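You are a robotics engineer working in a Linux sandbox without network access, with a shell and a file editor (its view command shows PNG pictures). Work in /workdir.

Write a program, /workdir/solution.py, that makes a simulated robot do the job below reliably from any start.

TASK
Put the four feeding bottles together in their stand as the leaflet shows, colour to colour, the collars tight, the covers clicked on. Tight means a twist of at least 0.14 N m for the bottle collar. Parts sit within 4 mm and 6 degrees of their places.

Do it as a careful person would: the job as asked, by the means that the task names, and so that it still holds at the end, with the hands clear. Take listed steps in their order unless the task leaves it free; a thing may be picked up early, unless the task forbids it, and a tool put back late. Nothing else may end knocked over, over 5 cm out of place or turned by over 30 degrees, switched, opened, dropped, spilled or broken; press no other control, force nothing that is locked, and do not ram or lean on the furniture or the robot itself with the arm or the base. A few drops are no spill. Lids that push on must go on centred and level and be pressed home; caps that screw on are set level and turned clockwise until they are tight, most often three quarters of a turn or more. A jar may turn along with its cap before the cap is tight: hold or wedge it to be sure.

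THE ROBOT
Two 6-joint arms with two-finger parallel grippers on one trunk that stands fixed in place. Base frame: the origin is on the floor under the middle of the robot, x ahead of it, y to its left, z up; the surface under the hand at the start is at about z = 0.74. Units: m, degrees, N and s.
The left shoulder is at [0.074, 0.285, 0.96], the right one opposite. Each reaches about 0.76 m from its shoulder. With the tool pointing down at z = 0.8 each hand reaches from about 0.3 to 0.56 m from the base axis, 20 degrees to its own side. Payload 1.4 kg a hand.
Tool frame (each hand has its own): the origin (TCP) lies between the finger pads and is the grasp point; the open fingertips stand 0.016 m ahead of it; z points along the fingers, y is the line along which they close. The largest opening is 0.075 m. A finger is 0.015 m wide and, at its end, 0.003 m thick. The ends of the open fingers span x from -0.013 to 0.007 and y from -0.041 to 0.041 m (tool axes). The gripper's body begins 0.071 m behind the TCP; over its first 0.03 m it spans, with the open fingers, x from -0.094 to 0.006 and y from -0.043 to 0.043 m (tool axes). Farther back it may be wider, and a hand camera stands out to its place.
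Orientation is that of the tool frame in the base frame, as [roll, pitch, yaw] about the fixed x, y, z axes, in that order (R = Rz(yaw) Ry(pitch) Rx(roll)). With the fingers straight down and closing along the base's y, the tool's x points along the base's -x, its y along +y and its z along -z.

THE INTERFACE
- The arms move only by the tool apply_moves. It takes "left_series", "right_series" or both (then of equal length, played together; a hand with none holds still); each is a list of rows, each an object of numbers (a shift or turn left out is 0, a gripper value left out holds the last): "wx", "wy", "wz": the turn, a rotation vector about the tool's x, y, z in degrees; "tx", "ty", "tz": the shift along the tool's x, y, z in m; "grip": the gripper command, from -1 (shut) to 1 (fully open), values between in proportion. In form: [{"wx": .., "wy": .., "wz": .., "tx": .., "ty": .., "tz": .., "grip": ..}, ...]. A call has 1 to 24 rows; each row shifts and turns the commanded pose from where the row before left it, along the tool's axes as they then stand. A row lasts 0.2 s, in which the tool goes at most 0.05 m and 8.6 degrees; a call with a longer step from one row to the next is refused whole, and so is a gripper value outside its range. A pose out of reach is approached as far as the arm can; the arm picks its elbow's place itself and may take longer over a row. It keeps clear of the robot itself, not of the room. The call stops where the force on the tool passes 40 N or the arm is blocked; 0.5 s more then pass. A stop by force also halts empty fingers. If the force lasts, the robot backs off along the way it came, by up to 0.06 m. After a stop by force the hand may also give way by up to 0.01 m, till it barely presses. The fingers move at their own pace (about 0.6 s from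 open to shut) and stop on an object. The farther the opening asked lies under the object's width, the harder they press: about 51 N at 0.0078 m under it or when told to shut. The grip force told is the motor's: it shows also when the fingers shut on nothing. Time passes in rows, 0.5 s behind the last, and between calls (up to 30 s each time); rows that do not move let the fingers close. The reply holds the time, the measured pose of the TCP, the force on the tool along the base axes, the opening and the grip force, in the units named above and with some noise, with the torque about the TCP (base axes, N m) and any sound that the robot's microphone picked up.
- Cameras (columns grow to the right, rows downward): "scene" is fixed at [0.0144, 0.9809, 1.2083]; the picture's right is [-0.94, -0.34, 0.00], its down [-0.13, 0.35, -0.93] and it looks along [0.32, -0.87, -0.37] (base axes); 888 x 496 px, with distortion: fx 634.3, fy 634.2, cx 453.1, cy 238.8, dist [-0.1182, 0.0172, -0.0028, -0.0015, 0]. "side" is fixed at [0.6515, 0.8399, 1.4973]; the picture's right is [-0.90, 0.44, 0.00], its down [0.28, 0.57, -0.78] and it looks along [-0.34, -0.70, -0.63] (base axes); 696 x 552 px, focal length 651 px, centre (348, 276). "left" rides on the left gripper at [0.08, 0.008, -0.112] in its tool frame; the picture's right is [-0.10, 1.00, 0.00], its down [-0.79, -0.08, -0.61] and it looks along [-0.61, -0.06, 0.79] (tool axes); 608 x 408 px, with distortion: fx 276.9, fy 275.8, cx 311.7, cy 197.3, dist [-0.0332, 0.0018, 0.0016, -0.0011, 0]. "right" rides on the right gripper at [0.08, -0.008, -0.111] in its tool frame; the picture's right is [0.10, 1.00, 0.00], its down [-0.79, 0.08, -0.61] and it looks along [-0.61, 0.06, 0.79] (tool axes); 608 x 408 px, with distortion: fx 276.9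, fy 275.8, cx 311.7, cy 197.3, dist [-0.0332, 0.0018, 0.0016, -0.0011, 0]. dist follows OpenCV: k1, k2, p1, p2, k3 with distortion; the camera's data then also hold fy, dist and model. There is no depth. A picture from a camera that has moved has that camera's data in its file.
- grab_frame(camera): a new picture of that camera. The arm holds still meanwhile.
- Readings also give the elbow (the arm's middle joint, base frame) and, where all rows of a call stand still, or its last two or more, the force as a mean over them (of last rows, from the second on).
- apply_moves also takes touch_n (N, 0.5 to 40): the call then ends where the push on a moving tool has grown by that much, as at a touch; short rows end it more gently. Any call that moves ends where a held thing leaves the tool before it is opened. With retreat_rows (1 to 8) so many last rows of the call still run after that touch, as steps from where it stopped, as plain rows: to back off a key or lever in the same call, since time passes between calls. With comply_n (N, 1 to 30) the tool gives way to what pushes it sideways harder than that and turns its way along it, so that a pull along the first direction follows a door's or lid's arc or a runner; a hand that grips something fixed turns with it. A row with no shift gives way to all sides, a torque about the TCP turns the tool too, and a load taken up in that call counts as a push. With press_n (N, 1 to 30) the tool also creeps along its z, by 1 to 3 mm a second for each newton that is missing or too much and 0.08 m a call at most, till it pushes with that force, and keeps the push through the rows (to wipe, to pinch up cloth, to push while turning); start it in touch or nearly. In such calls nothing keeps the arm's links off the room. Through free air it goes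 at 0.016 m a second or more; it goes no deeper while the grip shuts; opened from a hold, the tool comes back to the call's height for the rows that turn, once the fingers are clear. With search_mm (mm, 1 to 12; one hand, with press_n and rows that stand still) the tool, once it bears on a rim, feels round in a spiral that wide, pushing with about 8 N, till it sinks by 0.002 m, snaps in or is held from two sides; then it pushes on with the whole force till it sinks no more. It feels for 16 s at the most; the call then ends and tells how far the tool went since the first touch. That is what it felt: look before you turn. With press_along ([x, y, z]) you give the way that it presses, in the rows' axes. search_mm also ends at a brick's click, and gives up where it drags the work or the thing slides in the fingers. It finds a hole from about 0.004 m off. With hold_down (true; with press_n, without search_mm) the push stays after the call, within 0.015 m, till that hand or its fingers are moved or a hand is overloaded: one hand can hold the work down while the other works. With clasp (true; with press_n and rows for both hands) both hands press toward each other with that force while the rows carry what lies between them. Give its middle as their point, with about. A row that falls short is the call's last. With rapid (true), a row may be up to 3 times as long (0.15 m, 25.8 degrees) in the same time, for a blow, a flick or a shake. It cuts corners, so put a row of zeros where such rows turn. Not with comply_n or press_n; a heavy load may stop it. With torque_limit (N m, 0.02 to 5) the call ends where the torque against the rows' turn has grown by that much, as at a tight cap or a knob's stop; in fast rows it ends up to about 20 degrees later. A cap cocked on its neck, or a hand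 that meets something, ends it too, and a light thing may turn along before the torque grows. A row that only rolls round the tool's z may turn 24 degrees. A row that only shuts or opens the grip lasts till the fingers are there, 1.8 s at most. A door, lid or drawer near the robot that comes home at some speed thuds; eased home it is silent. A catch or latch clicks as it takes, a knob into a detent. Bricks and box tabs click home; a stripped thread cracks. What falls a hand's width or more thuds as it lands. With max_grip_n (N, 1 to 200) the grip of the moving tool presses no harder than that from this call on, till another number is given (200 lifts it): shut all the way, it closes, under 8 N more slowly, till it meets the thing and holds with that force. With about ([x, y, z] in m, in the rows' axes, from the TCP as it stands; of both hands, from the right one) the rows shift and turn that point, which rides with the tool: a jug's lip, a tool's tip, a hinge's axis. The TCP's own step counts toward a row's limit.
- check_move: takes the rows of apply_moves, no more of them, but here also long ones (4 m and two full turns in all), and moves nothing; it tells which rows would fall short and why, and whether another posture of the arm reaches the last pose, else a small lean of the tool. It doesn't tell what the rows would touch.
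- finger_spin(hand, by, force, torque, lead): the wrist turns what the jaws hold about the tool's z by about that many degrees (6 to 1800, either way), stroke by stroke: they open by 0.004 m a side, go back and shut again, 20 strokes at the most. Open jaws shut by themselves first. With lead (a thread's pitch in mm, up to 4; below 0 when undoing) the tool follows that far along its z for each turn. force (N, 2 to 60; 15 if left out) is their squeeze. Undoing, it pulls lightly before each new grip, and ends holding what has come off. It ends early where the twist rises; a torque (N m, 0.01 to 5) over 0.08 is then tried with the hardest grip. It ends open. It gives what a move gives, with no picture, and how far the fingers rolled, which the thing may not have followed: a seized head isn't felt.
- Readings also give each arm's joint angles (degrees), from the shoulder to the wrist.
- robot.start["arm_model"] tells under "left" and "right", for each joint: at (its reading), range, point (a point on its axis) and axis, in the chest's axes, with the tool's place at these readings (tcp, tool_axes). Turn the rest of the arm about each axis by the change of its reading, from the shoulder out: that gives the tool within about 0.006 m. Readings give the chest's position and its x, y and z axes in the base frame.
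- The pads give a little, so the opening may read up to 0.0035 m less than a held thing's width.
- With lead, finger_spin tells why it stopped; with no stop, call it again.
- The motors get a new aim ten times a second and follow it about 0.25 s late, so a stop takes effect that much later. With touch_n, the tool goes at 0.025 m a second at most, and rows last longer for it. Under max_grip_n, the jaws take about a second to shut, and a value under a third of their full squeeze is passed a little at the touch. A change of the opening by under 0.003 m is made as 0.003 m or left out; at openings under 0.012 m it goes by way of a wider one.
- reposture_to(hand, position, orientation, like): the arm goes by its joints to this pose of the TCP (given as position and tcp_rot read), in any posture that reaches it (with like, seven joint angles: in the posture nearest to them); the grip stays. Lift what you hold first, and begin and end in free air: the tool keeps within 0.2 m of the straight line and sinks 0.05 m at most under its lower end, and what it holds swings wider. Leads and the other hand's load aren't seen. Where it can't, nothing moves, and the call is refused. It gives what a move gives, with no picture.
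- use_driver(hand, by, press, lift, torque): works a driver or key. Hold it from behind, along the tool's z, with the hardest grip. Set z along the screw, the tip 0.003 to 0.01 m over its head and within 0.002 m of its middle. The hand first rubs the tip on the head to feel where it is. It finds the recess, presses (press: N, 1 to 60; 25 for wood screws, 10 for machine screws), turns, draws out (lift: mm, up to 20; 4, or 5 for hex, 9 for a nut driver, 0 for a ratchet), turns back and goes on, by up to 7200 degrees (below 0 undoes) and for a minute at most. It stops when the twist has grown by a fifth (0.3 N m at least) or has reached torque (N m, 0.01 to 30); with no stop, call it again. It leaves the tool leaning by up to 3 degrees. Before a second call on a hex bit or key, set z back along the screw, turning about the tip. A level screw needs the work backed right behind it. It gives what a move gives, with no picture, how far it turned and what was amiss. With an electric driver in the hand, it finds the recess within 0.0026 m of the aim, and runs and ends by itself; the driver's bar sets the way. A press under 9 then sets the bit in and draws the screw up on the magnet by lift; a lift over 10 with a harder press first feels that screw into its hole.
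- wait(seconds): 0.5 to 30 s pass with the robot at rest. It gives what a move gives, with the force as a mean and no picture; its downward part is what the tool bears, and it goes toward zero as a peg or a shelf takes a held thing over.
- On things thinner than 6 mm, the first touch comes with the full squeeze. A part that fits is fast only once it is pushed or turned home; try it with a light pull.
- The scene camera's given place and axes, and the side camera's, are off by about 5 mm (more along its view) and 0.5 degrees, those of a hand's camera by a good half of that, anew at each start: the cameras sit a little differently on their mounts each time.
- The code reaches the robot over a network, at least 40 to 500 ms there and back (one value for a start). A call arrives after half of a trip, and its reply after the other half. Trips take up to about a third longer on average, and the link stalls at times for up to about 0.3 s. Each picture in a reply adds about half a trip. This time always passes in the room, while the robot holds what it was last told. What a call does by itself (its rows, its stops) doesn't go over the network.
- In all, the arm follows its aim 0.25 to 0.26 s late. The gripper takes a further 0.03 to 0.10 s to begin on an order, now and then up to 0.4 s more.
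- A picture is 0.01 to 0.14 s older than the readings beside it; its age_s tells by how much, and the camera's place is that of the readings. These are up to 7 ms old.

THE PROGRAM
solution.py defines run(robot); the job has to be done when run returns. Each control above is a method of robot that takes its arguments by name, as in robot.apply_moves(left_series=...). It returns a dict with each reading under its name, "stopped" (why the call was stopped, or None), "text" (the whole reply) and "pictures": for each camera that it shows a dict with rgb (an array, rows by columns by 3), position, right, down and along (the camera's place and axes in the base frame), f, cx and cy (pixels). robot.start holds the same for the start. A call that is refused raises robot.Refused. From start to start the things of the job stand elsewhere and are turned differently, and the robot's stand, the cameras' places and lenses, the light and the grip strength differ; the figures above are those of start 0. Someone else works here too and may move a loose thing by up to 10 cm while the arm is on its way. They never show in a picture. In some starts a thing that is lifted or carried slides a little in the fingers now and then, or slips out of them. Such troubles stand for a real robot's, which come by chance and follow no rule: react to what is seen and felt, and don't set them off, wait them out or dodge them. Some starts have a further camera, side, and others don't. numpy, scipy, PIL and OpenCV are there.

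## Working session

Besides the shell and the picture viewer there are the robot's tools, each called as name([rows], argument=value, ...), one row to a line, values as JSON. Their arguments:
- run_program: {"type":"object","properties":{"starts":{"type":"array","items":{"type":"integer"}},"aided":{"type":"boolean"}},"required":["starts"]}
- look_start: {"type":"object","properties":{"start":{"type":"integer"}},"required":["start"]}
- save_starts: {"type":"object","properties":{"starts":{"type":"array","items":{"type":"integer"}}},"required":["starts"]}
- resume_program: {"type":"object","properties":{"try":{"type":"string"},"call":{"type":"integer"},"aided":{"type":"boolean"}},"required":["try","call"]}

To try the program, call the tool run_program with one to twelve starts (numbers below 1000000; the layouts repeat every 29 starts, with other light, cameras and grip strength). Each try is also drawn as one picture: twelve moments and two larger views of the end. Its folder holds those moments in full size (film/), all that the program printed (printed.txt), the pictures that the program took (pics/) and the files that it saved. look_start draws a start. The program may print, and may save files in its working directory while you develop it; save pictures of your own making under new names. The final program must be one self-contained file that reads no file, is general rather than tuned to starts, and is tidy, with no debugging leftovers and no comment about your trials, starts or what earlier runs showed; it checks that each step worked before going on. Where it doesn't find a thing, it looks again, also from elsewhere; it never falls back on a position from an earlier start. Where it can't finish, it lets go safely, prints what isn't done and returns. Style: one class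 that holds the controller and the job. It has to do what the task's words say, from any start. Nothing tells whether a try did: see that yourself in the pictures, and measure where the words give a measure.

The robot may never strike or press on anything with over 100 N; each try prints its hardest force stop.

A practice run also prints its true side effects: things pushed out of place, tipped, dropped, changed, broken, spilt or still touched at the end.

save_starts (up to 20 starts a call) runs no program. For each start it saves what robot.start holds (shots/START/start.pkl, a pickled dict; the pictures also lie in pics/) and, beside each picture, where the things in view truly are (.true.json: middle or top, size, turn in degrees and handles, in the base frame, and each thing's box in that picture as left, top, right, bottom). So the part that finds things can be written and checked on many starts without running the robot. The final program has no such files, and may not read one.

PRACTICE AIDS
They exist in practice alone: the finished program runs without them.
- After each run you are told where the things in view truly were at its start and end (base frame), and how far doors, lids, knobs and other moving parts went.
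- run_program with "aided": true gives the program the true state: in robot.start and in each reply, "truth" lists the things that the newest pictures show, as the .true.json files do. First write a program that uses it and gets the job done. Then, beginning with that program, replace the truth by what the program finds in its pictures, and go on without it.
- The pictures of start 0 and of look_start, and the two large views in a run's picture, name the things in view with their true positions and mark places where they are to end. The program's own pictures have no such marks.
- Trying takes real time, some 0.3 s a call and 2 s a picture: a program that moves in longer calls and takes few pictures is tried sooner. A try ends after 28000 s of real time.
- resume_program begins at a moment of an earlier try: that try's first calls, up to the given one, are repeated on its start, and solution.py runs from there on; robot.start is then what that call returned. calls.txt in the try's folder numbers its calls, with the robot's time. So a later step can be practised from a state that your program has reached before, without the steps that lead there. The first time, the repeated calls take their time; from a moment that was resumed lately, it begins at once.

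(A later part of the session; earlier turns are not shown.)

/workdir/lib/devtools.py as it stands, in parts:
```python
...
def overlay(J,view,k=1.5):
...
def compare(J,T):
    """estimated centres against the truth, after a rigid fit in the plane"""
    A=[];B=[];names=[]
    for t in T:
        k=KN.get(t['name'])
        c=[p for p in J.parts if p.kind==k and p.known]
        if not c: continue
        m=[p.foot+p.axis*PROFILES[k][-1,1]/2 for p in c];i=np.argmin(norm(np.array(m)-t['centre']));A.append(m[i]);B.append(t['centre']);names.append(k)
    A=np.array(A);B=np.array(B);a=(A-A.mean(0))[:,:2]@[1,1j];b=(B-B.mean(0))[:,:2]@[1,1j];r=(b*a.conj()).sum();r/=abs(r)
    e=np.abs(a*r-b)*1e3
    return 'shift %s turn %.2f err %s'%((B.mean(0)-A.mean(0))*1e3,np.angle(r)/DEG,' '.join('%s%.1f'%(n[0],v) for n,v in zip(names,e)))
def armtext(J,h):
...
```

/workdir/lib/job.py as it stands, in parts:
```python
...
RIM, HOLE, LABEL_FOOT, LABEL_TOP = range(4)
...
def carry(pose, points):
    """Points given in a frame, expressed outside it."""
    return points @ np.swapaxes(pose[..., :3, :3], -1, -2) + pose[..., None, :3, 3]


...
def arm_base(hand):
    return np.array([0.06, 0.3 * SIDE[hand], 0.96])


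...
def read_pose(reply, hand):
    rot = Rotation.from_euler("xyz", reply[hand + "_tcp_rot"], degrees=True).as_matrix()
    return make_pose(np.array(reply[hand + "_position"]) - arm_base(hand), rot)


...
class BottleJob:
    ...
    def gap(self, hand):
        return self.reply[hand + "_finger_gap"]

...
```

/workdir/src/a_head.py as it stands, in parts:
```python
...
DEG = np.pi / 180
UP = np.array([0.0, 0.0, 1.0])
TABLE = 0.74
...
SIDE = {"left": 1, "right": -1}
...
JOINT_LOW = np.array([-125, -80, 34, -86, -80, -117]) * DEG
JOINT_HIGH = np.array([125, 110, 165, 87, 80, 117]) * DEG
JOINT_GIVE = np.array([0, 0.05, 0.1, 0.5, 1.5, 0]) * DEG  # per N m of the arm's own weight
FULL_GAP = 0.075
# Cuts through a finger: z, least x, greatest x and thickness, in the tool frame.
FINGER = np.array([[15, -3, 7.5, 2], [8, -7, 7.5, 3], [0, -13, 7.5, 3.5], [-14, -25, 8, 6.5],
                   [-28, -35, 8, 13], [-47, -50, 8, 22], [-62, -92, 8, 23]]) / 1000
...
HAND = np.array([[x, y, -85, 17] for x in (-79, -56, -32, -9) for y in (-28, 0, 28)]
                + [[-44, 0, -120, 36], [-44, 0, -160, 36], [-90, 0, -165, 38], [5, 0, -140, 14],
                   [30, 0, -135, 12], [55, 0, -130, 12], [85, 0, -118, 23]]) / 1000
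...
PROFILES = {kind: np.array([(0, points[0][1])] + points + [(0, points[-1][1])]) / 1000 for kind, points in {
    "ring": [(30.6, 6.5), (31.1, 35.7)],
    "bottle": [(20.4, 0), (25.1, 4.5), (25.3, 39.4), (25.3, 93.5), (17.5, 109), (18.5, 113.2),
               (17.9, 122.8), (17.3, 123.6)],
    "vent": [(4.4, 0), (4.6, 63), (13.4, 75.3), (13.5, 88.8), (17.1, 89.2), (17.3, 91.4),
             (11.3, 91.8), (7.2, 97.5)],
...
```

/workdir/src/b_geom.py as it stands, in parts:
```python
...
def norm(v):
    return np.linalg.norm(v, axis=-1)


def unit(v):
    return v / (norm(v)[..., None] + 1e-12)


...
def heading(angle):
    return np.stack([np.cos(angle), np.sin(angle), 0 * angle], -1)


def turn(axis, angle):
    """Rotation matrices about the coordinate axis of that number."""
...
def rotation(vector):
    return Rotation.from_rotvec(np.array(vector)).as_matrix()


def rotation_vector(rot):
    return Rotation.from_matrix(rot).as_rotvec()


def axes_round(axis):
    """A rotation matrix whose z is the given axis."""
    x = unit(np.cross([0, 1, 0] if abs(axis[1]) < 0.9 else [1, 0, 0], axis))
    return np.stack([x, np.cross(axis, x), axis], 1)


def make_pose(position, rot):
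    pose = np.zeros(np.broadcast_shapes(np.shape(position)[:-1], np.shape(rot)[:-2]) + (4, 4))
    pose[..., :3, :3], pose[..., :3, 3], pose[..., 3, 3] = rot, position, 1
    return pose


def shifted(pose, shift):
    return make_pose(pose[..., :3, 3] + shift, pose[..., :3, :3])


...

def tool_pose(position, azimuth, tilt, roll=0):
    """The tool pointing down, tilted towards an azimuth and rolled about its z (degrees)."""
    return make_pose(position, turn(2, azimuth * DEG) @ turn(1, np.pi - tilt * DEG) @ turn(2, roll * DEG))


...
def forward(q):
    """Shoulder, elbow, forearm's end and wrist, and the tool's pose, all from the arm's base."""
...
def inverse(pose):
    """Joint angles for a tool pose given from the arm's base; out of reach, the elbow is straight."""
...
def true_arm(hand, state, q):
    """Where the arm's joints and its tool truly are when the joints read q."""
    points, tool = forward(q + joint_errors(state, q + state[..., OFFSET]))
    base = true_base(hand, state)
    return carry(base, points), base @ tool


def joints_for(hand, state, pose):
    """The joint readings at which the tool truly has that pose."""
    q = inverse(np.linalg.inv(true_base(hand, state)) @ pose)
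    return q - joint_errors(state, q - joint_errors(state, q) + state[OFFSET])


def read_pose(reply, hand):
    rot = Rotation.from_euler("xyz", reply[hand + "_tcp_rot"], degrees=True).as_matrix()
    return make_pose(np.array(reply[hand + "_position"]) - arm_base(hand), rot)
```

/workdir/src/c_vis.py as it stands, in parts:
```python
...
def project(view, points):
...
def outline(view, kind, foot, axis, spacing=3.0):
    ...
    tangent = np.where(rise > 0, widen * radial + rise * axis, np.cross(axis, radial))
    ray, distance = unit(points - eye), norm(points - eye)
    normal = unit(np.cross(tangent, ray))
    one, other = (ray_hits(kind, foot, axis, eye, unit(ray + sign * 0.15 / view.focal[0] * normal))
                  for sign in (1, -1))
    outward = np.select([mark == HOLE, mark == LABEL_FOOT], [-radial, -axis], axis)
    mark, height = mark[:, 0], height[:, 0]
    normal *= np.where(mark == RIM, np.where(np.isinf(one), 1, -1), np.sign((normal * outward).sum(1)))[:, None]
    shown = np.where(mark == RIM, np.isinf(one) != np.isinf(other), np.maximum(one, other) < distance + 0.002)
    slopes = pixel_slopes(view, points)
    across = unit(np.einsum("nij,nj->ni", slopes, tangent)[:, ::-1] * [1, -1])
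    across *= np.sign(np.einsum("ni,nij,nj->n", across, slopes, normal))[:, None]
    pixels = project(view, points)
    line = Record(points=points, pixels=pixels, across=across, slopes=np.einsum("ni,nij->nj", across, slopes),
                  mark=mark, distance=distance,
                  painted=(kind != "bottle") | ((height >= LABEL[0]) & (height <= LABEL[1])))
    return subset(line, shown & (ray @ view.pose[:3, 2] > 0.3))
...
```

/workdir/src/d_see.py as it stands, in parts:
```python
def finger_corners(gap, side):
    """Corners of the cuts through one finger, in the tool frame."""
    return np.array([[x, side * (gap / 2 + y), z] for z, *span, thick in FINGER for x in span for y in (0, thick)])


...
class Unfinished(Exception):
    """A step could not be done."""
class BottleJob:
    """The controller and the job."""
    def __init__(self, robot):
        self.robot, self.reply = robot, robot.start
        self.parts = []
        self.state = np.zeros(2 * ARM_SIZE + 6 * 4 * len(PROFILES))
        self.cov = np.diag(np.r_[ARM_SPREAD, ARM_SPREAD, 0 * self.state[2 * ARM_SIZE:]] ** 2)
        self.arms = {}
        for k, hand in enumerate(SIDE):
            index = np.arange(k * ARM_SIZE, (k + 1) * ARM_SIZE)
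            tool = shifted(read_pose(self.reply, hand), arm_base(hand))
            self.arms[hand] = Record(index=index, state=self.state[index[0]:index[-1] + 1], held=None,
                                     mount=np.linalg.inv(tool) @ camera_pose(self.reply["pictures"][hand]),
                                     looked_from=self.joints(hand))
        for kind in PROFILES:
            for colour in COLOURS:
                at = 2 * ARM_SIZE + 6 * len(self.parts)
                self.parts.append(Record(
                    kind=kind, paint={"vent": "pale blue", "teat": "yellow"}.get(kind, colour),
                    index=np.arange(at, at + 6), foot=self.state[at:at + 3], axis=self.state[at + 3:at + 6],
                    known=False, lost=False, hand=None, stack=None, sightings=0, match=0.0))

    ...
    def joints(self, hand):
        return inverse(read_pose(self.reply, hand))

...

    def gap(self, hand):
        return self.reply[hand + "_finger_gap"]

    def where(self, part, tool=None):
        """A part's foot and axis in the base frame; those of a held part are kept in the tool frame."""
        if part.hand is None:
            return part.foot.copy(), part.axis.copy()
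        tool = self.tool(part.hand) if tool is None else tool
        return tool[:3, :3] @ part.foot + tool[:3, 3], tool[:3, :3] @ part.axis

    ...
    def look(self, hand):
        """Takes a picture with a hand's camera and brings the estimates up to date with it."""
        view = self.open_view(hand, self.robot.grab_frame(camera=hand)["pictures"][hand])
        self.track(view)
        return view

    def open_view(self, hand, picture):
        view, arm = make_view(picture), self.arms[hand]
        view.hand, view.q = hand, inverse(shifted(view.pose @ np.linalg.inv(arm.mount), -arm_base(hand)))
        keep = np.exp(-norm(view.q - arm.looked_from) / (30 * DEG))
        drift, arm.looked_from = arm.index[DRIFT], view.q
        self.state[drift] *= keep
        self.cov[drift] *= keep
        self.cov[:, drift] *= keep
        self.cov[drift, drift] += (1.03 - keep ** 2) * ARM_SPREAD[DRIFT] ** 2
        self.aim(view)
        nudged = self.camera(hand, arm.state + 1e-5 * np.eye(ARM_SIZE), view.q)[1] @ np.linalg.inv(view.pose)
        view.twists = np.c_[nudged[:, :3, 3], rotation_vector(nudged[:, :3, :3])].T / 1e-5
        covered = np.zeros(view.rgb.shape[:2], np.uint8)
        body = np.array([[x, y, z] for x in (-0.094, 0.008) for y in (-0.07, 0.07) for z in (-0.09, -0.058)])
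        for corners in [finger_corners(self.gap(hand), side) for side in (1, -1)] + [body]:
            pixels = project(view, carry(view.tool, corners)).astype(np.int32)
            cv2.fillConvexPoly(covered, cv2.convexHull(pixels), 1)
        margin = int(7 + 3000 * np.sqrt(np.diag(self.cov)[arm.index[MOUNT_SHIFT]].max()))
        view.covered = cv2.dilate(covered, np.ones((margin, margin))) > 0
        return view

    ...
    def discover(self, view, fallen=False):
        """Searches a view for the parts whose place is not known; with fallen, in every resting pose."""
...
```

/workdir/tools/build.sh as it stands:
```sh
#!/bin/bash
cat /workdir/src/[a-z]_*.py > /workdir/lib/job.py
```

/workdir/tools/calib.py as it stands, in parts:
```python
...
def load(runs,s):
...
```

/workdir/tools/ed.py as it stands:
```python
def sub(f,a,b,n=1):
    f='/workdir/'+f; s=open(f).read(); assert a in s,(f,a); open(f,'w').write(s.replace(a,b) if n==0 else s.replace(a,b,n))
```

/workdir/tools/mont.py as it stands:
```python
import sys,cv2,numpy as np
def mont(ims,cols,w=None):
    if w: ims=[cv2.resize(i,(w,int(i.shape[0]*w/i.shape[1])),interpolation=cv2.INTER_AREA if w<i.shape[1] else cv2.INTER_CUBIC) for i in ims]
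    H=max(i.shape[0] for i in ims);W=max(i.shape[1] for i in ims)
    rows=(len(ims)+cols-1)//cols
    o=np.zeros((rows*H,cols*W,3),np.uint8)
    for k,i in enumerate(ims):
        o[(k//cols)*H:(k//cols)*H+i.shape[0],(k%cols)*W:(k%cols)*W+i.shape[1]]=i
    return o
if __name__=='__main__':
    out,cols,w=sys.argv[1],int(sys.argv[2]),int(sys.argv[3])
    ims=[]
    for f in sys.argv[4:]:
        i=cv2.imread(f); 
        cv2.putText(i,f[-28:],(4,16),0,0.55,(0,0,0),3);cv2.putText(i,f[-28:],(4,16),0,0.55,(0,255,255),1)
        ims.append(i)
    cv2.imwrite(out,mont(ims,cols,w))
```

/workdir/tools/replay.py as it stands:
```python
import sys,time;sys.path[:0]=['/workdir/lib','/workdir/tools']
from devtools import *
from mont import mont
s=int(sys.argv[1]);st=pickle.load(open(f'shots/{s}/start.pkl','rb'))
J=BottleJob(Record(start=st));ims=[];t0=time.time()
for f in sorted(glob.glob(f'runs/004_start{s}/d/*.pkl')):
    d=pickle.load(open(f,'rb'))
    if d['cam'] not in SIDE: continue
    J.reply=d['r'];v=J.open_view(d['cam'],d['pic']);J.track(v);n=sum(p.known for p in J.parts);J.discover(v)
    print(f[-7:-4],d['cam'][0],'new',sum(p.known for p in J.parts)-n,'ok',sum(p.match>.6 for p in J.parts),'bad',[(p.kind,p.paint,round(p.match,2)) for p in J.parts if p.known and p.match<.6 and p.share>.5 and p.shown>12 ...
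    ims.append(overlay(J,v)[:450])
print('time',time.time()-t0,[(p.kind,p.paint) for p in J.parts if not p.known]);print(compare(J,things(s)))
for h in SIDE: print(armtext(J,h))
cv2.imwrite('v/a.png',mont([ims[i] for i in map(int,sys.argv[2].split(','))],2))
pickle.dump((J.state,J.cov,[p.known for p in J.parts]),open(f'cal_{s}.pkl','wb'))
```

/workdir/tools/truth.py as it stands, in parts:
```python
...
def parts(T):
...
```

```bash
cd /workdir; python3 - <<'EOF'
import sys;sys.path[:0]=['/workdir/tools']
from ed import sub
sub('src/c_vis.py','''    shown = np.where(mark == RIM, np.isinf(one) != np.isinf(other), np.maximum(one, other) < distance + 0.002)''','''    facing = np.abs(np.maximum(one, other) - distance) < 0.002
    shown = np.where(mark == RIM, np.isinf(one) != np.isinf(other), facing)''')
EOF
tools/build.sh; for s in 3 8 0; do python3 tools/replay.py $s 0,1,8,12,25,30 -v | grep -v 'bad \[\]' | sed 's/np.float64//g'; done; python3 - <<'EOF'
import sys;sys.path[:0]=['/workdir/lib','/workdir/tools']
from devtools import *
from mont import mont
st=pickle.load(open('shots/0/start.pkl','rb'));J=BottleJob(Record(start=st));J.state[:],J.cov,kn=pickle.load(open('cal_0.pkl','rb'))
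ims=[]
for i in (12,14):
    d=pickle.load(open('runs/005_start0/d/%03d.pkl'%i,'rb'));J.reply=d['r'];v=J.open_view('left',d['pic']);k=3
    im=cv2.resize((255*(v.rgb/255)**.6).astype(np.uint8)[...,::-1],None,fx=k,fy=k,interpolation=cv2.INTER_CUBIC)
    for side in(1,-1):
        u=(project(v,carry(v.tool,finger_corners(J.gap('left'),side)))+.5)*k
        for j,c in enumerate([(0,0,255),(0,255,255),(255,0,0),(0,255,0)]): cv2.polylines(im,[u[j::4].astype(np.int32)],False,c,1)
    ims.append(im[400:1000,250:1650]);print(J.gap('left'))
cv2.imwrite('v/b.png',mont(ims,1))
EOF
```

```text
017 l new 0 ok 6 bad [('bottle', 'pink', (0.6))]
032 r new 0 ok 0 bad [('teat', 'yellow', (0.02)), ('teat', 'yellow', (0.09)), ('collar', 'green', (0.05)), ('cover', 'green', (0.09))]
033 r new 0 ok 0 bad [('ring', 'yellow', (0.0)), ('ring', 'green', (0.0)), ('teat', 'yellow', (0.03)), ('collar', 'blue', (0.0)), ('collar', 'yellow', (0.02)), ('collar', 'green', (0.0)), ('cover', 'pink', (0.01)), ('cover', 'green', (0.03))]
time 14.005446195602417 [('bottle', 'blue')]
shift [18.81  9.9  -0.02] turn -2.25 err b28.7 v22.7 t10.8 b148.9 v18.6 t1.7 b14.9 v25.0 t11.7 b21.5 v21.0 t5.6 c11.2 c5.3 c16.1
left base [ 0.61 -0.01 -1.04] [-0.05 -0.62 -0.  ] off [-0.   -0.08 -0.21  1.68  1.36  0.47] give [ 0.15 -0.04] mount [ 0.29  1.84 -1.33] [ 0.24 -0.15 -0.12] sd mount [0.65 0.49 0.54] off [0.34 0.09 0.17 0.18 0.07 0.3 ]
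right base [ 2.25  0.03 -3.42] [ 0.28 -0.95  0.02] off [ 0.01  0.31 -0.37  3.5   2.53  3.49] give [ 0.23 -0.  ] mount [-0.28 -3.72  1.48] [-0.2  -0.11 -0.02] sd mount [0.66 0.45 0.56] off [0.34 0.1  0.16 0.17 0.06 0.29]
012 l new 0 ok 9 bad [('bottle', 'blue', (0.58))]
016 l new 0 ok 8 bad [('bottle', 'green', (0.49))]
032 r new 0 ok 8 bad [('vent', 'pale blue', (0.49))]
033 r new 0 ok 0 bad [('ring', 'yellow', (0.0)), ('ring', 'green', (0.02)), ('teat', 'yellow', (0.03)), ('teat', 'yellow', (0.08)), ('collar', 'blue', (0.02)), ('cover', 'blue', (0.04)), ('cover', 'yellow', (0.0)), ('cover', 'green', (0.05))]
time 18.945425748825073 []
shift [-5.55  3.5  -0.1 ] turn -0.56 err b11.6 v90.3 t4.4 b11.1 v7.9 t4.0 b9.4 v7.5 t5.6 b9.8 v7.4 t7.0 c3.0 c2.8 c5.5
left base [-3.64  1.13  2.31] [ 0.36 -1.01  0.15] off [ 0.15  0.31 -0.32 -3.5   1.03  1.15] give [ 0.04 -0.03] mount [ 1.91 -1.6  -0.59] [0.14 0.07 0.01] sd mount [0.66 0.51 0.57] off [0.33 0.09 0.17 0.18 0.07 0.3 ]
right base [-2.62 -1.85 -1.42] [-0.19 -1.27 -0.18] off [-0.17  0.3  -0.7  -2.62 -0.83  3.34] give [0.07 0.05] mount [-0.93 -0.52  8.65] [-0.01 -0.11 -0.05] sd mount [0.63 0.45 0.58] off [0.33 0.1  0.12 0.15 0.06 0.29]
009 l new 0 ok 8 bad [('collar', 'green', (0.51))]
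029 r new 0 ok 12 bad [('cover', 'blue', (0.25))]
032 r new 0 ok 4 bad [('cover', 'green', (0.55))]
034 r new 0 ok 8 bad [('cover', 'green', (0.43))]
time 11.86419939994812 [('bottle', 'blue')]
shift [-12.79  -5.95  -0.  ] turn 1.03 err b16.7 v10.4 t8.2 b99.3 v15.7 t6.2 b20.7 v9.4 t6.3 b14.5 v11.2 t3.8 c2.2 c3.7 c2.7
left base [-2.9  -1.07 -0.19] [-0.17 -1.1   0.04] off [ 0.03  0.46 -0.39 -1.91 -1.52  1.74] give [-0.19 -0.05] mount [1.51 1.98 5.06] [-0.1  -0.15 -0.17] sd mount [0.64 0.54 0.61] off [0.34 0.1  0.2  0.21 0.07 0.3 ]
right base [ 2.11  0.96 -0.72] [ 0.   -0.52  0.11] off [ 0.1  -0.18 -0.51 -1.26  0.03  0.89] give [0.1 0.1] mount [-1.56  2.25 -2.18] [0.   0.09 0.12] sd mount [0.65 0.39 0.5 ] off [0.34 0.08 0.13 0.15 0.06 0.3 ]
0.0749
0.026
```

View /workdir/v/b.png

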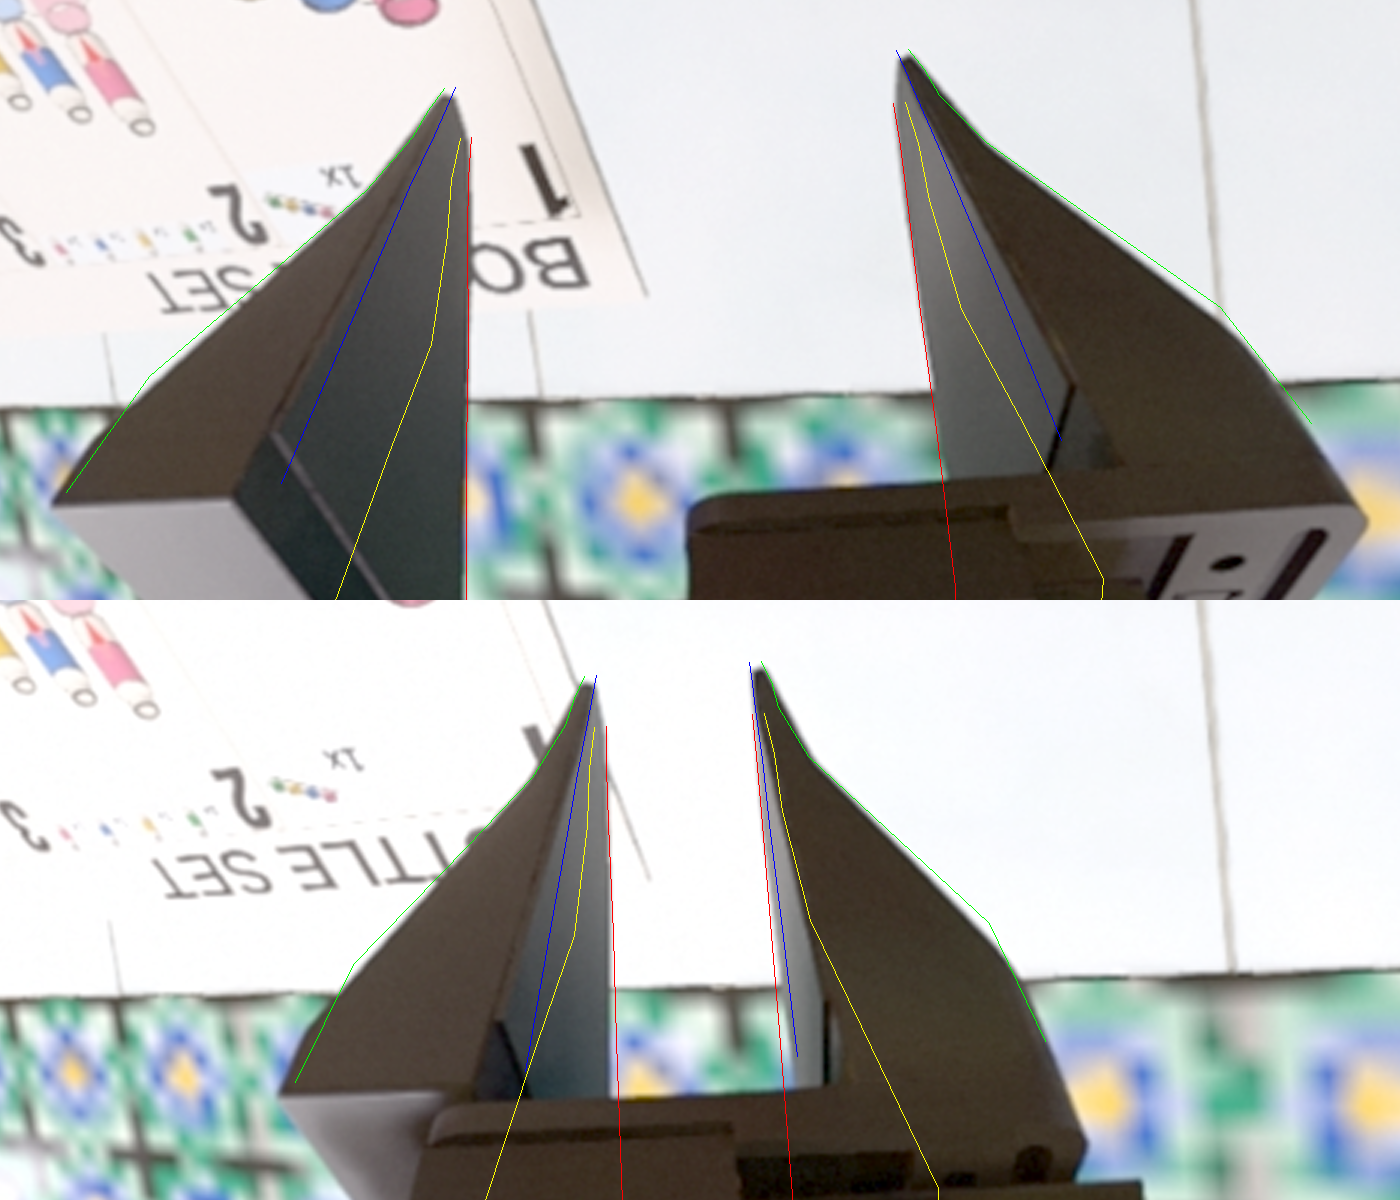

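```bash
cd /workdir; python3 - <<'EOF'
import sys;sys.path[:0]=['/workdir/tools']
from ed import sub
sub('src/d_see.py','for z in (-0.09, -0.058)])','for z in (-0.09, -0.064)])')
sub('src/b_geom.py','''    """A rotation matrix whose z is the given axis."""
    x = unit(np.cross([0, 1, 0] if abs(axis[1]) < 0.9 else [1, 0, 0], axis))
    return np.stack([x, np.cross(axis, x), axis], 1)
''','''    """A rotation matrix whose z is the given axis and whose y is level, or nearly."""
    y = unit(np.cross(axis, UP if abs(axis[2]) < 0.9 else [1, 0, 0]))
    return np.stack([np.cross(y, axis), y, axis], 1)


def swing_onto(axis, goal):
    """The least rotation that takes one direction to another."""
    return rotation(unit(np.cross(axis, goal)) * angle_between(axis, goal))


def angle_between(one, other):
    return np.arctan2(norm(np.cross(one, other)), one @ other)
''')
sub('lib/devtools.py',"i=np.argmin(norm(np.array(m)-t['centre']));A.append","i=np.argmin(norm(np.array(m)-t['centre']))\n        if norm(m[i]-t['centre'])>.035: miss.append(k);continue\n        A.append")
sub('lib/devtools.py',"A=[];B=[];names=[]","A=[];B=[];names=[];miss=[]")
sub('lib/devtools.py',"for n,v in zip(names,e)))","for n,v in zip(names,e)))+' miss %s'%miss")
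sub('src/a_head.py','''FULL_GAP = 0.075
''','''FULL_GAP = 0.075
PINCH = np.array([0.002, 0.0, 0.009])  # the middle of the fingers' ends
''')
EOF
cat >> src/a_head.py <<'EOF'
# Cylinders (radius, from height, to height) that enclose each part.
HULLS = {kind: np.array(cylinders) / 1000 for kind, cylinders in {
    "ring": [(31, 0, 36)], "bottle": [(25.3, 0, 102), (20, 102, 124)],
    "vent": [(4.6, 0, 66), (13.5, 68, 97), (17.3, 89, 92)], "teat": [(17.4, 0, 3), (14.5, 3, 20), (8, 20, 40)],
    "collar": [(24, 0, 21)], "cover": [(24.7, 0, 30), (22.5, 30, 51)], "post": [(10, 0, 45)]}.items()}
# How each part is handled: where along its axis it is gripped, its width there, the room that the open
# fingers leave, the grip force, the tool's angles to its axis (best first) and the height to come down from.
HANDLING = {
    "bottle": Record(height=0.083, width=0.050, room=0.018, force=30, leans=(10, -20, 65), drop=0.05),
    "vent": Record(height=0.089, width=0.034, room=0.012, force=20, leans=(70, 55, 105), drop=0.105),
    "teat": Record(height=0.012, width=0.028, room=0.018, force=6, leans=(10, -20, 50), drop=0.03),
    "collar": Record(height=0.011, width=0.048, room=0.016, force=25, leans=(5, -20, 50), drop=0.058),
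    "cover": Record(height=0.020, width=0.049, room=0.016, force=20, leans=(5, -20, 50), drop=0.05),
}
EOF
cat > src/e_move.py <<'EOF'

    # ------------------------------------------------------------ keeping clear

    def balls(self, hand, q, gap, load=None):
        """Balls (x, y, z, radius) that fill the arm, the hand and a held part, for each set of joint angles."""
        points, tool = true_arm(hand, self.arms[hand].state, q)
        local = [HAND]
        for z, near, far, thick in FINGER:
            radius = thick / 2
            for x in np.linspace(near + radius, far - radius, 3 if z > -0.05 else 4):
                local.append([[x, side * (gap / 2 + radius), z, radius] for side in (1, -1)])
        if load:
            for radius, low, high in HULLS[load.kind]:
                heights = np.linspace(low, high, 2 + int((high - low) / max(radius, 0.012)))
                heights = np.clip(heights, min(low + radius * 0.6, high), max(high - radius * 0.6, low))
                local.append([[*(load.foot + height * load.axis), radius * 1.1] for height in heights])
        local = np.concatenate(local)
        shares = np.array([[0, 1, 0, 0], [0, 0.67, 0.33, 0], [0, 0.33, 0.67, 0], [0, 0, 1, 0], [0, 0, 0.4, 0.6]])
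        centres = np.concatenate([carry(tool, local[:, :3]), shares @ points], -2)
        return centres, np.r_[local[:, 3], np.full(len(shares), 0.045)]

    def clearance(self, hand, q, gap, load=None, skip=()):
        """The least distance of the arm from everything else, for each set of joint angles."""
        centres, radii = self.balls(hand, q, gap, load)
        low, high = centres.min((0, 1)) - 0.12, centres.max((0, 1)) + 0.12
        room = centres[..., 2] - TABLE + 0.003  # the table's height is known better than the rest
        things = [(part.kind, part.foot, part.axis) for part in self.parts
                  if part.known and not part.hand and not any(part is other for other in skip)]
        for kind, foot, axis in things + self.posts:
            if (low - 0.06 < foot).all() and (foot < high + 0.06).all():
                near = norm(centres - foot) < 0.2
                offsets = centres[near] - foot
                along = offsets @ axis
                out = norm(offsets - along[:, None] * axis)
                for radius, start, end in HULLS[kind]:
                    beyond = np.stack([out - radius, np.maximum(start - along, along - end)], -1)
                    room[near] = np.minimum(room[near], outside_by(beyond))
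        for pose, half in self.boxes.values():
            room = np.minimum(room, outside_by(np.abs((centres - pose[:3, 3]) @ pose[:3, :3]) - half))
        other = next(name for name in SIDE if name != hand)
        others, sizes = self.balls(other, self.joints(other), self.gap(other))
        for centre, size in zip(others, sizes):
            if size > 0.01 and (low < centre).all() and (centre < high).all():
                room = np.minimum(room, norm(centres - centre) - size - 0.01)
        return (room - radii).min(-1)

    def costs(self, hand, poses, ways, gap, skip=()):
        """How awkward each pose is, with the straight way out of it; infinite where it can't be used."""
        path = shifted(poses[:, None], np.linspace(0, 1, 4)[:, None] * np.reshape(ways, (-1, 1, 3)))
        q = joints_for(hand, self.arms[hand].state, path)
        margin = np.minimum(q - JOINT_LOW, JOINT_HIGH - q).min(1)
        usable = (margin > 1.5 * DEG).all(1)
        cost = np.full(len(poses), np.inf)
        if usable.any():
            room = self.clearance(hand, q[usable].reshape(-1, 6), gap, skip=skip).reshape(-1, 4)
            tight = np.exp(-room / 0.004).mean(1) * 8 + np.exp(-room.min(1) / 0.015)
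            strain = 2 * np.exp(-margin[usable] / (6 * DEG)).sum(1) + 0.3 * np.abs(q[usable, 0, 4])
            cost[usable] = np.where(room.min(1) > 0.002, tight + strain, np.inf)
        return cost

    def route(self, hand, goal):
        """Joint angles to pass on a free way to the goal."""
        start, load, gap = self.joints(hand), self.arms[hand].held, self.gap(hand)
        ends = self.clearance(hand, np.array([start, goal]), gap, load)

        def free(path):
            q = np.concatenate([np.linspace(a, b, 2 + int(np.abs(b - a).max() / (2.5 * DEG)))
                                for a, b in zip(path, path[1:])])
            tcp = forward(q)[1][:, :3, 3]
            wanted = np.minimum(ends[0] + 0.3 * norm(tcp - tcp[0]), ends[1] + 0.3 * norm(tcp - tcp[-1]))
            return (self.clearance(hand, q, gap, load) > np.minimum(wanted - 0.003, 0.03)).all()

        def raised(q, rise):
            pose = forward(q)[1]
            pose = shifted(pose, rise * (UP - 0.4 * heading(q[0])))
            return np.clip(inverse(pose), JOINT_LOW, JOINT_HIGH)

        paths = [[start, raised(start, up), raised(goal, down), goal]
                 for up in (0, 0.05, 0.1, 0.16, 0.22) for down in (0, 0.05, 0.1, 0.16, 0.22)]
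        for _ in range(150):
            path = paths[self.random.integers(25)]
            via = raised((start + goal) / 2 + self.random.normal(0, 15 * DEG, 6), self.random.uniform(0, 0.25))
            paths.append(path[:2] + [via] + path[2:])
        for path in sorted(paths, key=lambda path: norm(np.diff(path, axis=0)).sum()):
            if free(path):
                return path
        raise Unfinished(f"the {hand} arm has no free way")

    # ------------------------------------------------------------ moving

    def call(self, name, **arguments):
        self.reply = getattr(self.robot, name)(**arguments)
        return self.reply["stopped"]

    def play(self, hand, poses, **options):
        """Moves through poses given as readings. Returns why the robot stopped early, if it did."""
        poses = np.concatenate([[read_pose(self.reply, hand)], poses])
        steps = np.linalg.inv(poses[:-1]) @ poses[1:]
        rows = [dict(zip(("tx", "ty", "tz", "wx", "wy", "wz"), row.tolist()))
                for row in np.c_[steps[:, :3, 3], rotation_vector(steps[:, :3, :3]) / DEG]]
        for first in range(0, len(rows), 24):
            if self.call("apply_moves", **{hand + "_series": rows[first:first + 24]}, **options):
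                break
        return self.reply["stopped"]

    def glide(self, hand, pose, step=0.025, **options):
        """Moves straight to a true pose."""
        start, goal = read_pose(self.reply, hand), forward(joints_for(hand, self.arms[hand].state, pose))[1]
        shift, swing = goal[:3, 3] - start[:3, 3], rotation_vector(goal[:3, :3] @ start[:3, :3].T)
        count = int(max(norm(shift) / step, norm(swing) / (6 * DEG))) + 1
        shares = np.arange(1, count + 1)[:, None] / count
        return self.play(hand, make_pose(start[:3, 3] + shares * shift, rotation(shares * swing) @ start[:3, :3]),
                         **options)

    def miss(self, hand, pose, point=PINCH):
        """How far a point of the tool is from where that pose has it, and by what angle the tool is off."""
        tool = self.tool(hand)
        return (pose - tool)[:3] @ np.r_[point, 1], norm(rotation_vector(pose[:3, :3] @ tool[:3, :3].T))

    def settle(self, hand, pose, within=0.001, point=PINCH):
        """Repeats a straight move till the soft joints have got there."""
        for _ in range(7):
            shift, angle = self.miss(hand, pose, point)
            if norm(shift) < within and angle < 0.5 * DEG + 5 * within:
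                break
            if self.glide(hand, pose):
                raise Unfinished(f"the {hand} arm met something: {self.reply['stopped']}")

    def travel(self, hand, pose):
        """Goes to a true pose by a free way."""
        path = self.route(hand, joints_for(hand, self.arms[hand].state, pose))
        poses = []
        for start, goal in zip(path, path[1:]):
            fine = forward(np.linspace(start, goal, 200))[1]
            steps = np.linalg.inv(fine[:-1]) @ fine[1:]
            rows = np.cumsum(np.maximum(norm(steps[:, :3, 3]) / 0.042,
                                        norm(rotation_vector(steps[:, :3, :3])) / (7.5 * DEG)))
            if rows[-1] > 0.01:
                count = int(rows[-1]) + 1
                poses.extend(fine[1:][np.searchsorted(rows, np.arange(1, count + 1) / count * rows[-1] - 1e-9)])
        if poses and self.play(hand, poses):
            raise Unfinished(f"the {hand} arm met something: {self.reply['stopped']}")

    def set_gap(self, hand, gap, force=200):
        grip = float(np.clip(2 * gap / FULL_GAP - 1, -1, 1))
        self.call("apply_moves", **{hand + "_series": [{"grip": grip}]}, max_grip_n=force)

    def park(self, hand):
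        pose = tool_pose([0.24, 0.52 * SIDE[hand], 1.02], 50 * SIDE[hand], 10)
        if norm(self.miss(hand, pose)[0]) > 0.05:
            self.travel(hand, pose)

    def make_room(self, hand):
        """Parks the other arm."""
        self.park(next(name for name in SIDE if name != hand))
EOF
cat > src/f_survey.py <<'EOF'

    # ------------------------------------------------------------ searching

    def viewpoint(self, hand, target, azimuth, tilt, distance):
        """The tool pose from which the hand's camera has the target just above the fingers."""
        pose = tool_pose(target, azimuth, tilt)
        eye = self.arms[hand].mount[:3, 3] + distance * np.array([-np.sin(18 * DEG), 0, np.cos(18 * DEG)])
        return shifted(pose, -pose[..., :3, :3] @ eye)

    def survey(self):
        """Looks over the whole table with each hand in turn."""
        views = []
        for hand, side in SIDE.items():
            self.make_room(hand)
            for x, y, azimuth, tilt, distance in SURVEY:
                self.travel(hand, self.viewpoint(hand, [x, side * y, TABLE], side * azimuth, tilt, distance))
                views.append(self.look(hand))
                self.discover(views[-1])
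        return views
EOF
cat >> src/a_head.py <<'EOF'

# The left hand's views of the table, mirrored for the right: x and y looked at, azimuth, tilt, distance.
SURVEY = [(0.42, 0.05, -70, 5, 0.39), (0.40, -0.10, -75, 20, 0.42), (0.26, 0.12, -90, 0, 0.38),
          (0.40, 0.30, -90, 0, 0.39), (0.56, 0.15, -25, 25, 0.42), (0.62, 0.10, -30, 42, 0.48),
          (0.58, 0.42, 10, 22, 0.42), (0.34, 0.42, 25, 0, 0.39), (0.40, 0.58, 85, 15, 0.42),
          (0.40, 0.36, 90, 5, 0.39), (0.42, 0.22, 55, -5, 0.38), (0.42, 0.10, -110, 25, 0.42)]
EOF
python3 - <<'EOF'
import sys;sys.path[:0]=['/workdir/tools']
from ed import sub
sub('src/d_see.py','''        self.parts = []
''','''        self.parts, self.posts = [], []
        self.boxes = {"robot": (make_pose([0, 0, 0.8], np.eye(3)), np.array([0.17, 0.44, 0.062]))}
        self.random = np.random.default_rng(0)
''')
sub('src/b_geom.py','''def tool_pose(''','''def outside_by(beyond):
    """The distance from a box-like shape, given how far a point lies beyond each pair of its faces."""
    return norm(np.maximum(beyond, 0)) + np.minimum(beyond.max(-1), 0)


def tool_pose(''')
EOF
tools/build.sh; python3 - <<'EOF'
import sys;sys.path[:0]=['/workdir/lib','/workdir/tools']
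from devtools import *
st=pickle.load(open('shots/0/start.pkl','rb'));J=BottleJob(Record(start=st))
for x,y,az,t,d in SURVEY:
    p=J.viewpoint('left',[x,y,TABLE],az,t,d);q=joints_for('left',J.arms['left'].state,p);print(p[:3,3],(q/DEG).round(),(np.minimum(q-JOINT_LOW,JOINT_HIGH-q).min()/DEG).round())
EOF
```

```text
[0.39 0.11 1.  ] [-33.  30.  61.  84.   3.  37.] 3.0
[0.35 0.04 0.99] [-40.  20.  77.  66.  11.  33.] 21.0
[0.25 0.16 0.99] [-44.  -1. 103.  78.   0.  46.] 9.0
[0.39 0.34 1.  ] [-1. 13. 85. 81.  0. 89.] 6.0
[0.41 0.21 0.98] [-13.   5.  99.  50.   5.  11.] 37.0
[0.37 0.23 0.95] [ -6. -15. 130.  24.  16.  18.] 35.0
[0.43 0.39 0.99] [13. 13. 88. 56.  1.  3.] 31.0
[0.31 0.4  1.  ] [22.  8. 91. 80. -0. -3.] 7.0
[0.4  0.46 1.01] [ 25.  21.  72.  79. -13. -59.] 8.0
[0.41 0.3  1.  ] [  5.  17.  80.  82.  -5. -85.] 5.0
[0.42 0.2  0.99] [ -7.  29.  66.  87.   4. -62.] -0.0
[0.47 0.26 0.98] [ -2.  38.  52.  98.  24. 110.] -11.0
```

```bash
cd /workdir; python3 - <<'EOF'
import sys;sys.path[:0]=['/workdir/tools']
from ed import sub
sub('src/a_head.py','(0.42, 0.22, 55, -5, 0.38), (0.42, 0.10, -110, 25, 0.42)','(0.36, 0.22, 55, 2, 0.37), (0.33, -0.02, -95, 32, 0.42)')
sub('src/e_move.py','''    def travel(self, hand, pose):
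        """Goes to a true pose by a free way."""
        path = self.route(hand, joints_for(hand, self.arms[hand].state, pose))
''','''    def travel(self, hand, q):
        """Goes to these joint angles by a free way."""
        path = self.route(hand, q)
''')
sub('src/e_move.py','''        pose = tool_pose([0.24, 0.52 * SIDE[hand], 1.02], 50 * SIDE[hand], 10)
        if norm(self.miss(hand, pose)[0]) > 0.05:
            self.travel(hand, pose)
''','''        q = inverse(tool_pose([0.16, 0.22 * SIDE[hand], 0.06], 55 * SIDE[hand], 10))
        if norm(q - self.joints(hand)) > 10 * DEG:
            self.travel(hand, q)
''')
sub('src/e_move.py','joints_for(hand, self.arms[hand].state, pose)','self.solve(hand, pose)',0)
sub('src/e_move.py','joints_for(hand, self.arms[hand].state, path)','self.solve(hand, path)',0)
sub('src/d_see.py','''    def gap(self, hand):''','''    def solve(self, hand, pose):
        return joints_for(hand, self.arms[hand].state, pose)

    def gap(self, hand):''')
sub('src/f_survey.py','''                self.travel(hand, self.viewpoint(hand, [x, side * y, TABLE], side * azimuth, tilt, distance))
''','''                pose = self.viewpoint(hand, [x, side * y, TABLE], side * azimuth, tilt, distance)
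                self.travel(hand, inverse(shifted(pose, -arm_base(hand))))
''')
EOF
tools/build.sh
cat > lib/dev.py <<'EOF'
from devtools import *
import time,traceback,re
class Wrap:
    def __init__(s,robot,n=0): s.r=robot;s.start=robot.start;s.n=n;s.f=open('log.txt','a');s.truth=None;s.t=0
    def log(s,*a): print(*a,file=s.f,flush=True)
    def __getattr__(s,name):
        if name=='Refused': return s.r.Refused
        def f(**k):
            r=getattr(s.r,name)(**k);s.n+=1
            if r.get('truth'): s.truth=r['truth']
            if 'time_s' in r:
                s.t=r['time_s'];hs=[h for h in SIDE if h+'_series' in k or k.get('hand')==h] or list(SIDE)
                o=' '.join('%s=%s'%(a,len(b) if a.endswith('series') else np.round(b,4) if not isinstance(b,str) else b) for a,b in k.items())
                s.log('  #%d %.1f %s'%(s.n,s.t,o if name=='apply_moves' else name+' '+o),*['%s %s F%s T%s g%.1f/%.0f'%(r[h+'_position'],r[h+'_tcp_rot'],r[h+'_force'],r[h+'_torque'],r[h+'_finger_gap']*1e3,r[h+'_gripper_force']) for h in hs],
                   *[l for l in r['text'].split('\n') if not re.match('time_s|left_|right_|chest|truth',l)],*([a+'='+str(b) for a,b in r.items() if not re.match('time_s|left_|right_|chest|truth|text|pictures|stopped',a)]))
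            return r
        return f
class Dev(BottleJob):
    keep=True
    def __init__(s,robot):
        super().__init__(Wrap(robot));s.npic=0;s.log=s.robot.log;os.makedirs('d',exist_ok=True);s.tag=''
    def open_view(s,hand,pic):
        if s.keep: pickle.dump(dict(cam=hand,tag=s.tag,pic=pic,r={k:v for k,v in s.reply.items() if k not in('pictures','text','truth')},job=s.pack() if s.keep>1 else None),open('d/%03d.pkl'%s.npic,'wb'))
        return super().open_view(hand,pic)
    def look(s,hand):
        v=super().look(hand);cv2.imwrite('d/%03d.jpg'%s.npic,overlay(s,v)[:460],[1,88])
        s.log('  look %d #%d %s'%(s.npic,s.robot.n,hand),' '.join('%s%s%d'%(p.kind[:3],p.paint[0],p.match*100) for p in s.parts if p.known and p.shown>=8));s.npic+=1;return v
    def film(s,tag,cams=('side',)):
        for c in cams:
            if c in s.robot.start['pictures'] or 1:
                try: r=s.robot.grab_frame(camera=c)
                except Exception: continue
                cv2.imwrite('d/%s_%s.jpg'%(tag,c),np.asarray(r['pictures'][c]['rgb'])[...,::-1])
    def pack(s):
        ix=lambda p:None if p is None else [q is p for q in s.parts].index(True)
        enc=lambda v:('part',ix(v)) if any(v is q for q in s.parts) else v
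        return dict(state=s.state.copy(),cov=s.cov.astype(np.float32),parts=[{k:enc(v) for k,v in vars(p).items() if k not in('foot','axis')} for p in s.parts],
            arms={h:{k:enc(v) for k,v in vars(a).items() if k!='state'} for h,a in s.arms.items()},posts=s.posts,boxes=s.boxes,n=s.robot.n,npic=s.npic,
            extra={k:getattr(s,k) for k in getattr(s,'EXTRA',()) if hasattr(s,k)})
    def unpack(s,d):
        dec=lambda v:s.parts[v[1]] if isinstance(v,tuple) and v and isinstance(v[0],str) and v[0]=='part' else v
        s.state[:]=d['state'];s.cov=d['cov'].astype(float);s.posts=d['posts'];s.boxes=d['boxes'];s.robot.n=d['n'];s.npic=d['npic']
        for p,v in zip(s.parts,d['parts']): vars(p).update({k:dec(x) for k,x in v.items()})
        for h,v in d['arms'].items(): vars(s.arms[h]).update({k:dec(x) for k,x in v.items()})
        vars(s).update(d['extra'])
    def save(s,name):
        d=s.pack();d['cov']=s.cov.copy();pickle.dump(d,open('ck_%s.pkl'%name,'wb'));s.log('CHECKPOINT',name,s.robot.n)
    def get(s,kind,paint=None,near=None):
        c=[p for p in s.parts if p.kind==kind and p.known and paint in(None,p.paint)]
        return c[0] if near is None else min(c,key=lambda p:norm((p.foot+p.axis*PROFILES[kind][-1,1]/2)[:2]-near))
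def startno(): return int(re.search(r'start(\d+)',os.getcwd()).group(1))
def resumed(robot,path):
    import copy
    st=pickle.load(open('/workdir/shots/0/start.pkl','rb'));real=robot.start
    class R:
        start=st;Refused=robot.Refused
        def __getattr__(s,n): return getattr(robot,n)
    J=Dev(R());J.unpack(pickle.load(open(path,'rb')));J.reply=real
    if 'time_s' not in real: J.call('wait',seconds=0.5)
    return J
EOF
cat > solution.py <<'EOF'
import sys;sys.path.insert(0,'/workdir/lib')
from dev import *
def run(robot):
    J=Dev(robot);J.survey();J.make_room('left');J.park('left');J.call('wait',seconds=.5);J.save('survey')
    print([(p.kind,p.paint) for p in J.parts if not p.known],compare(J,things(startno())),round(J.reply['time_s']))
EOF
```

```text
(no output)
```

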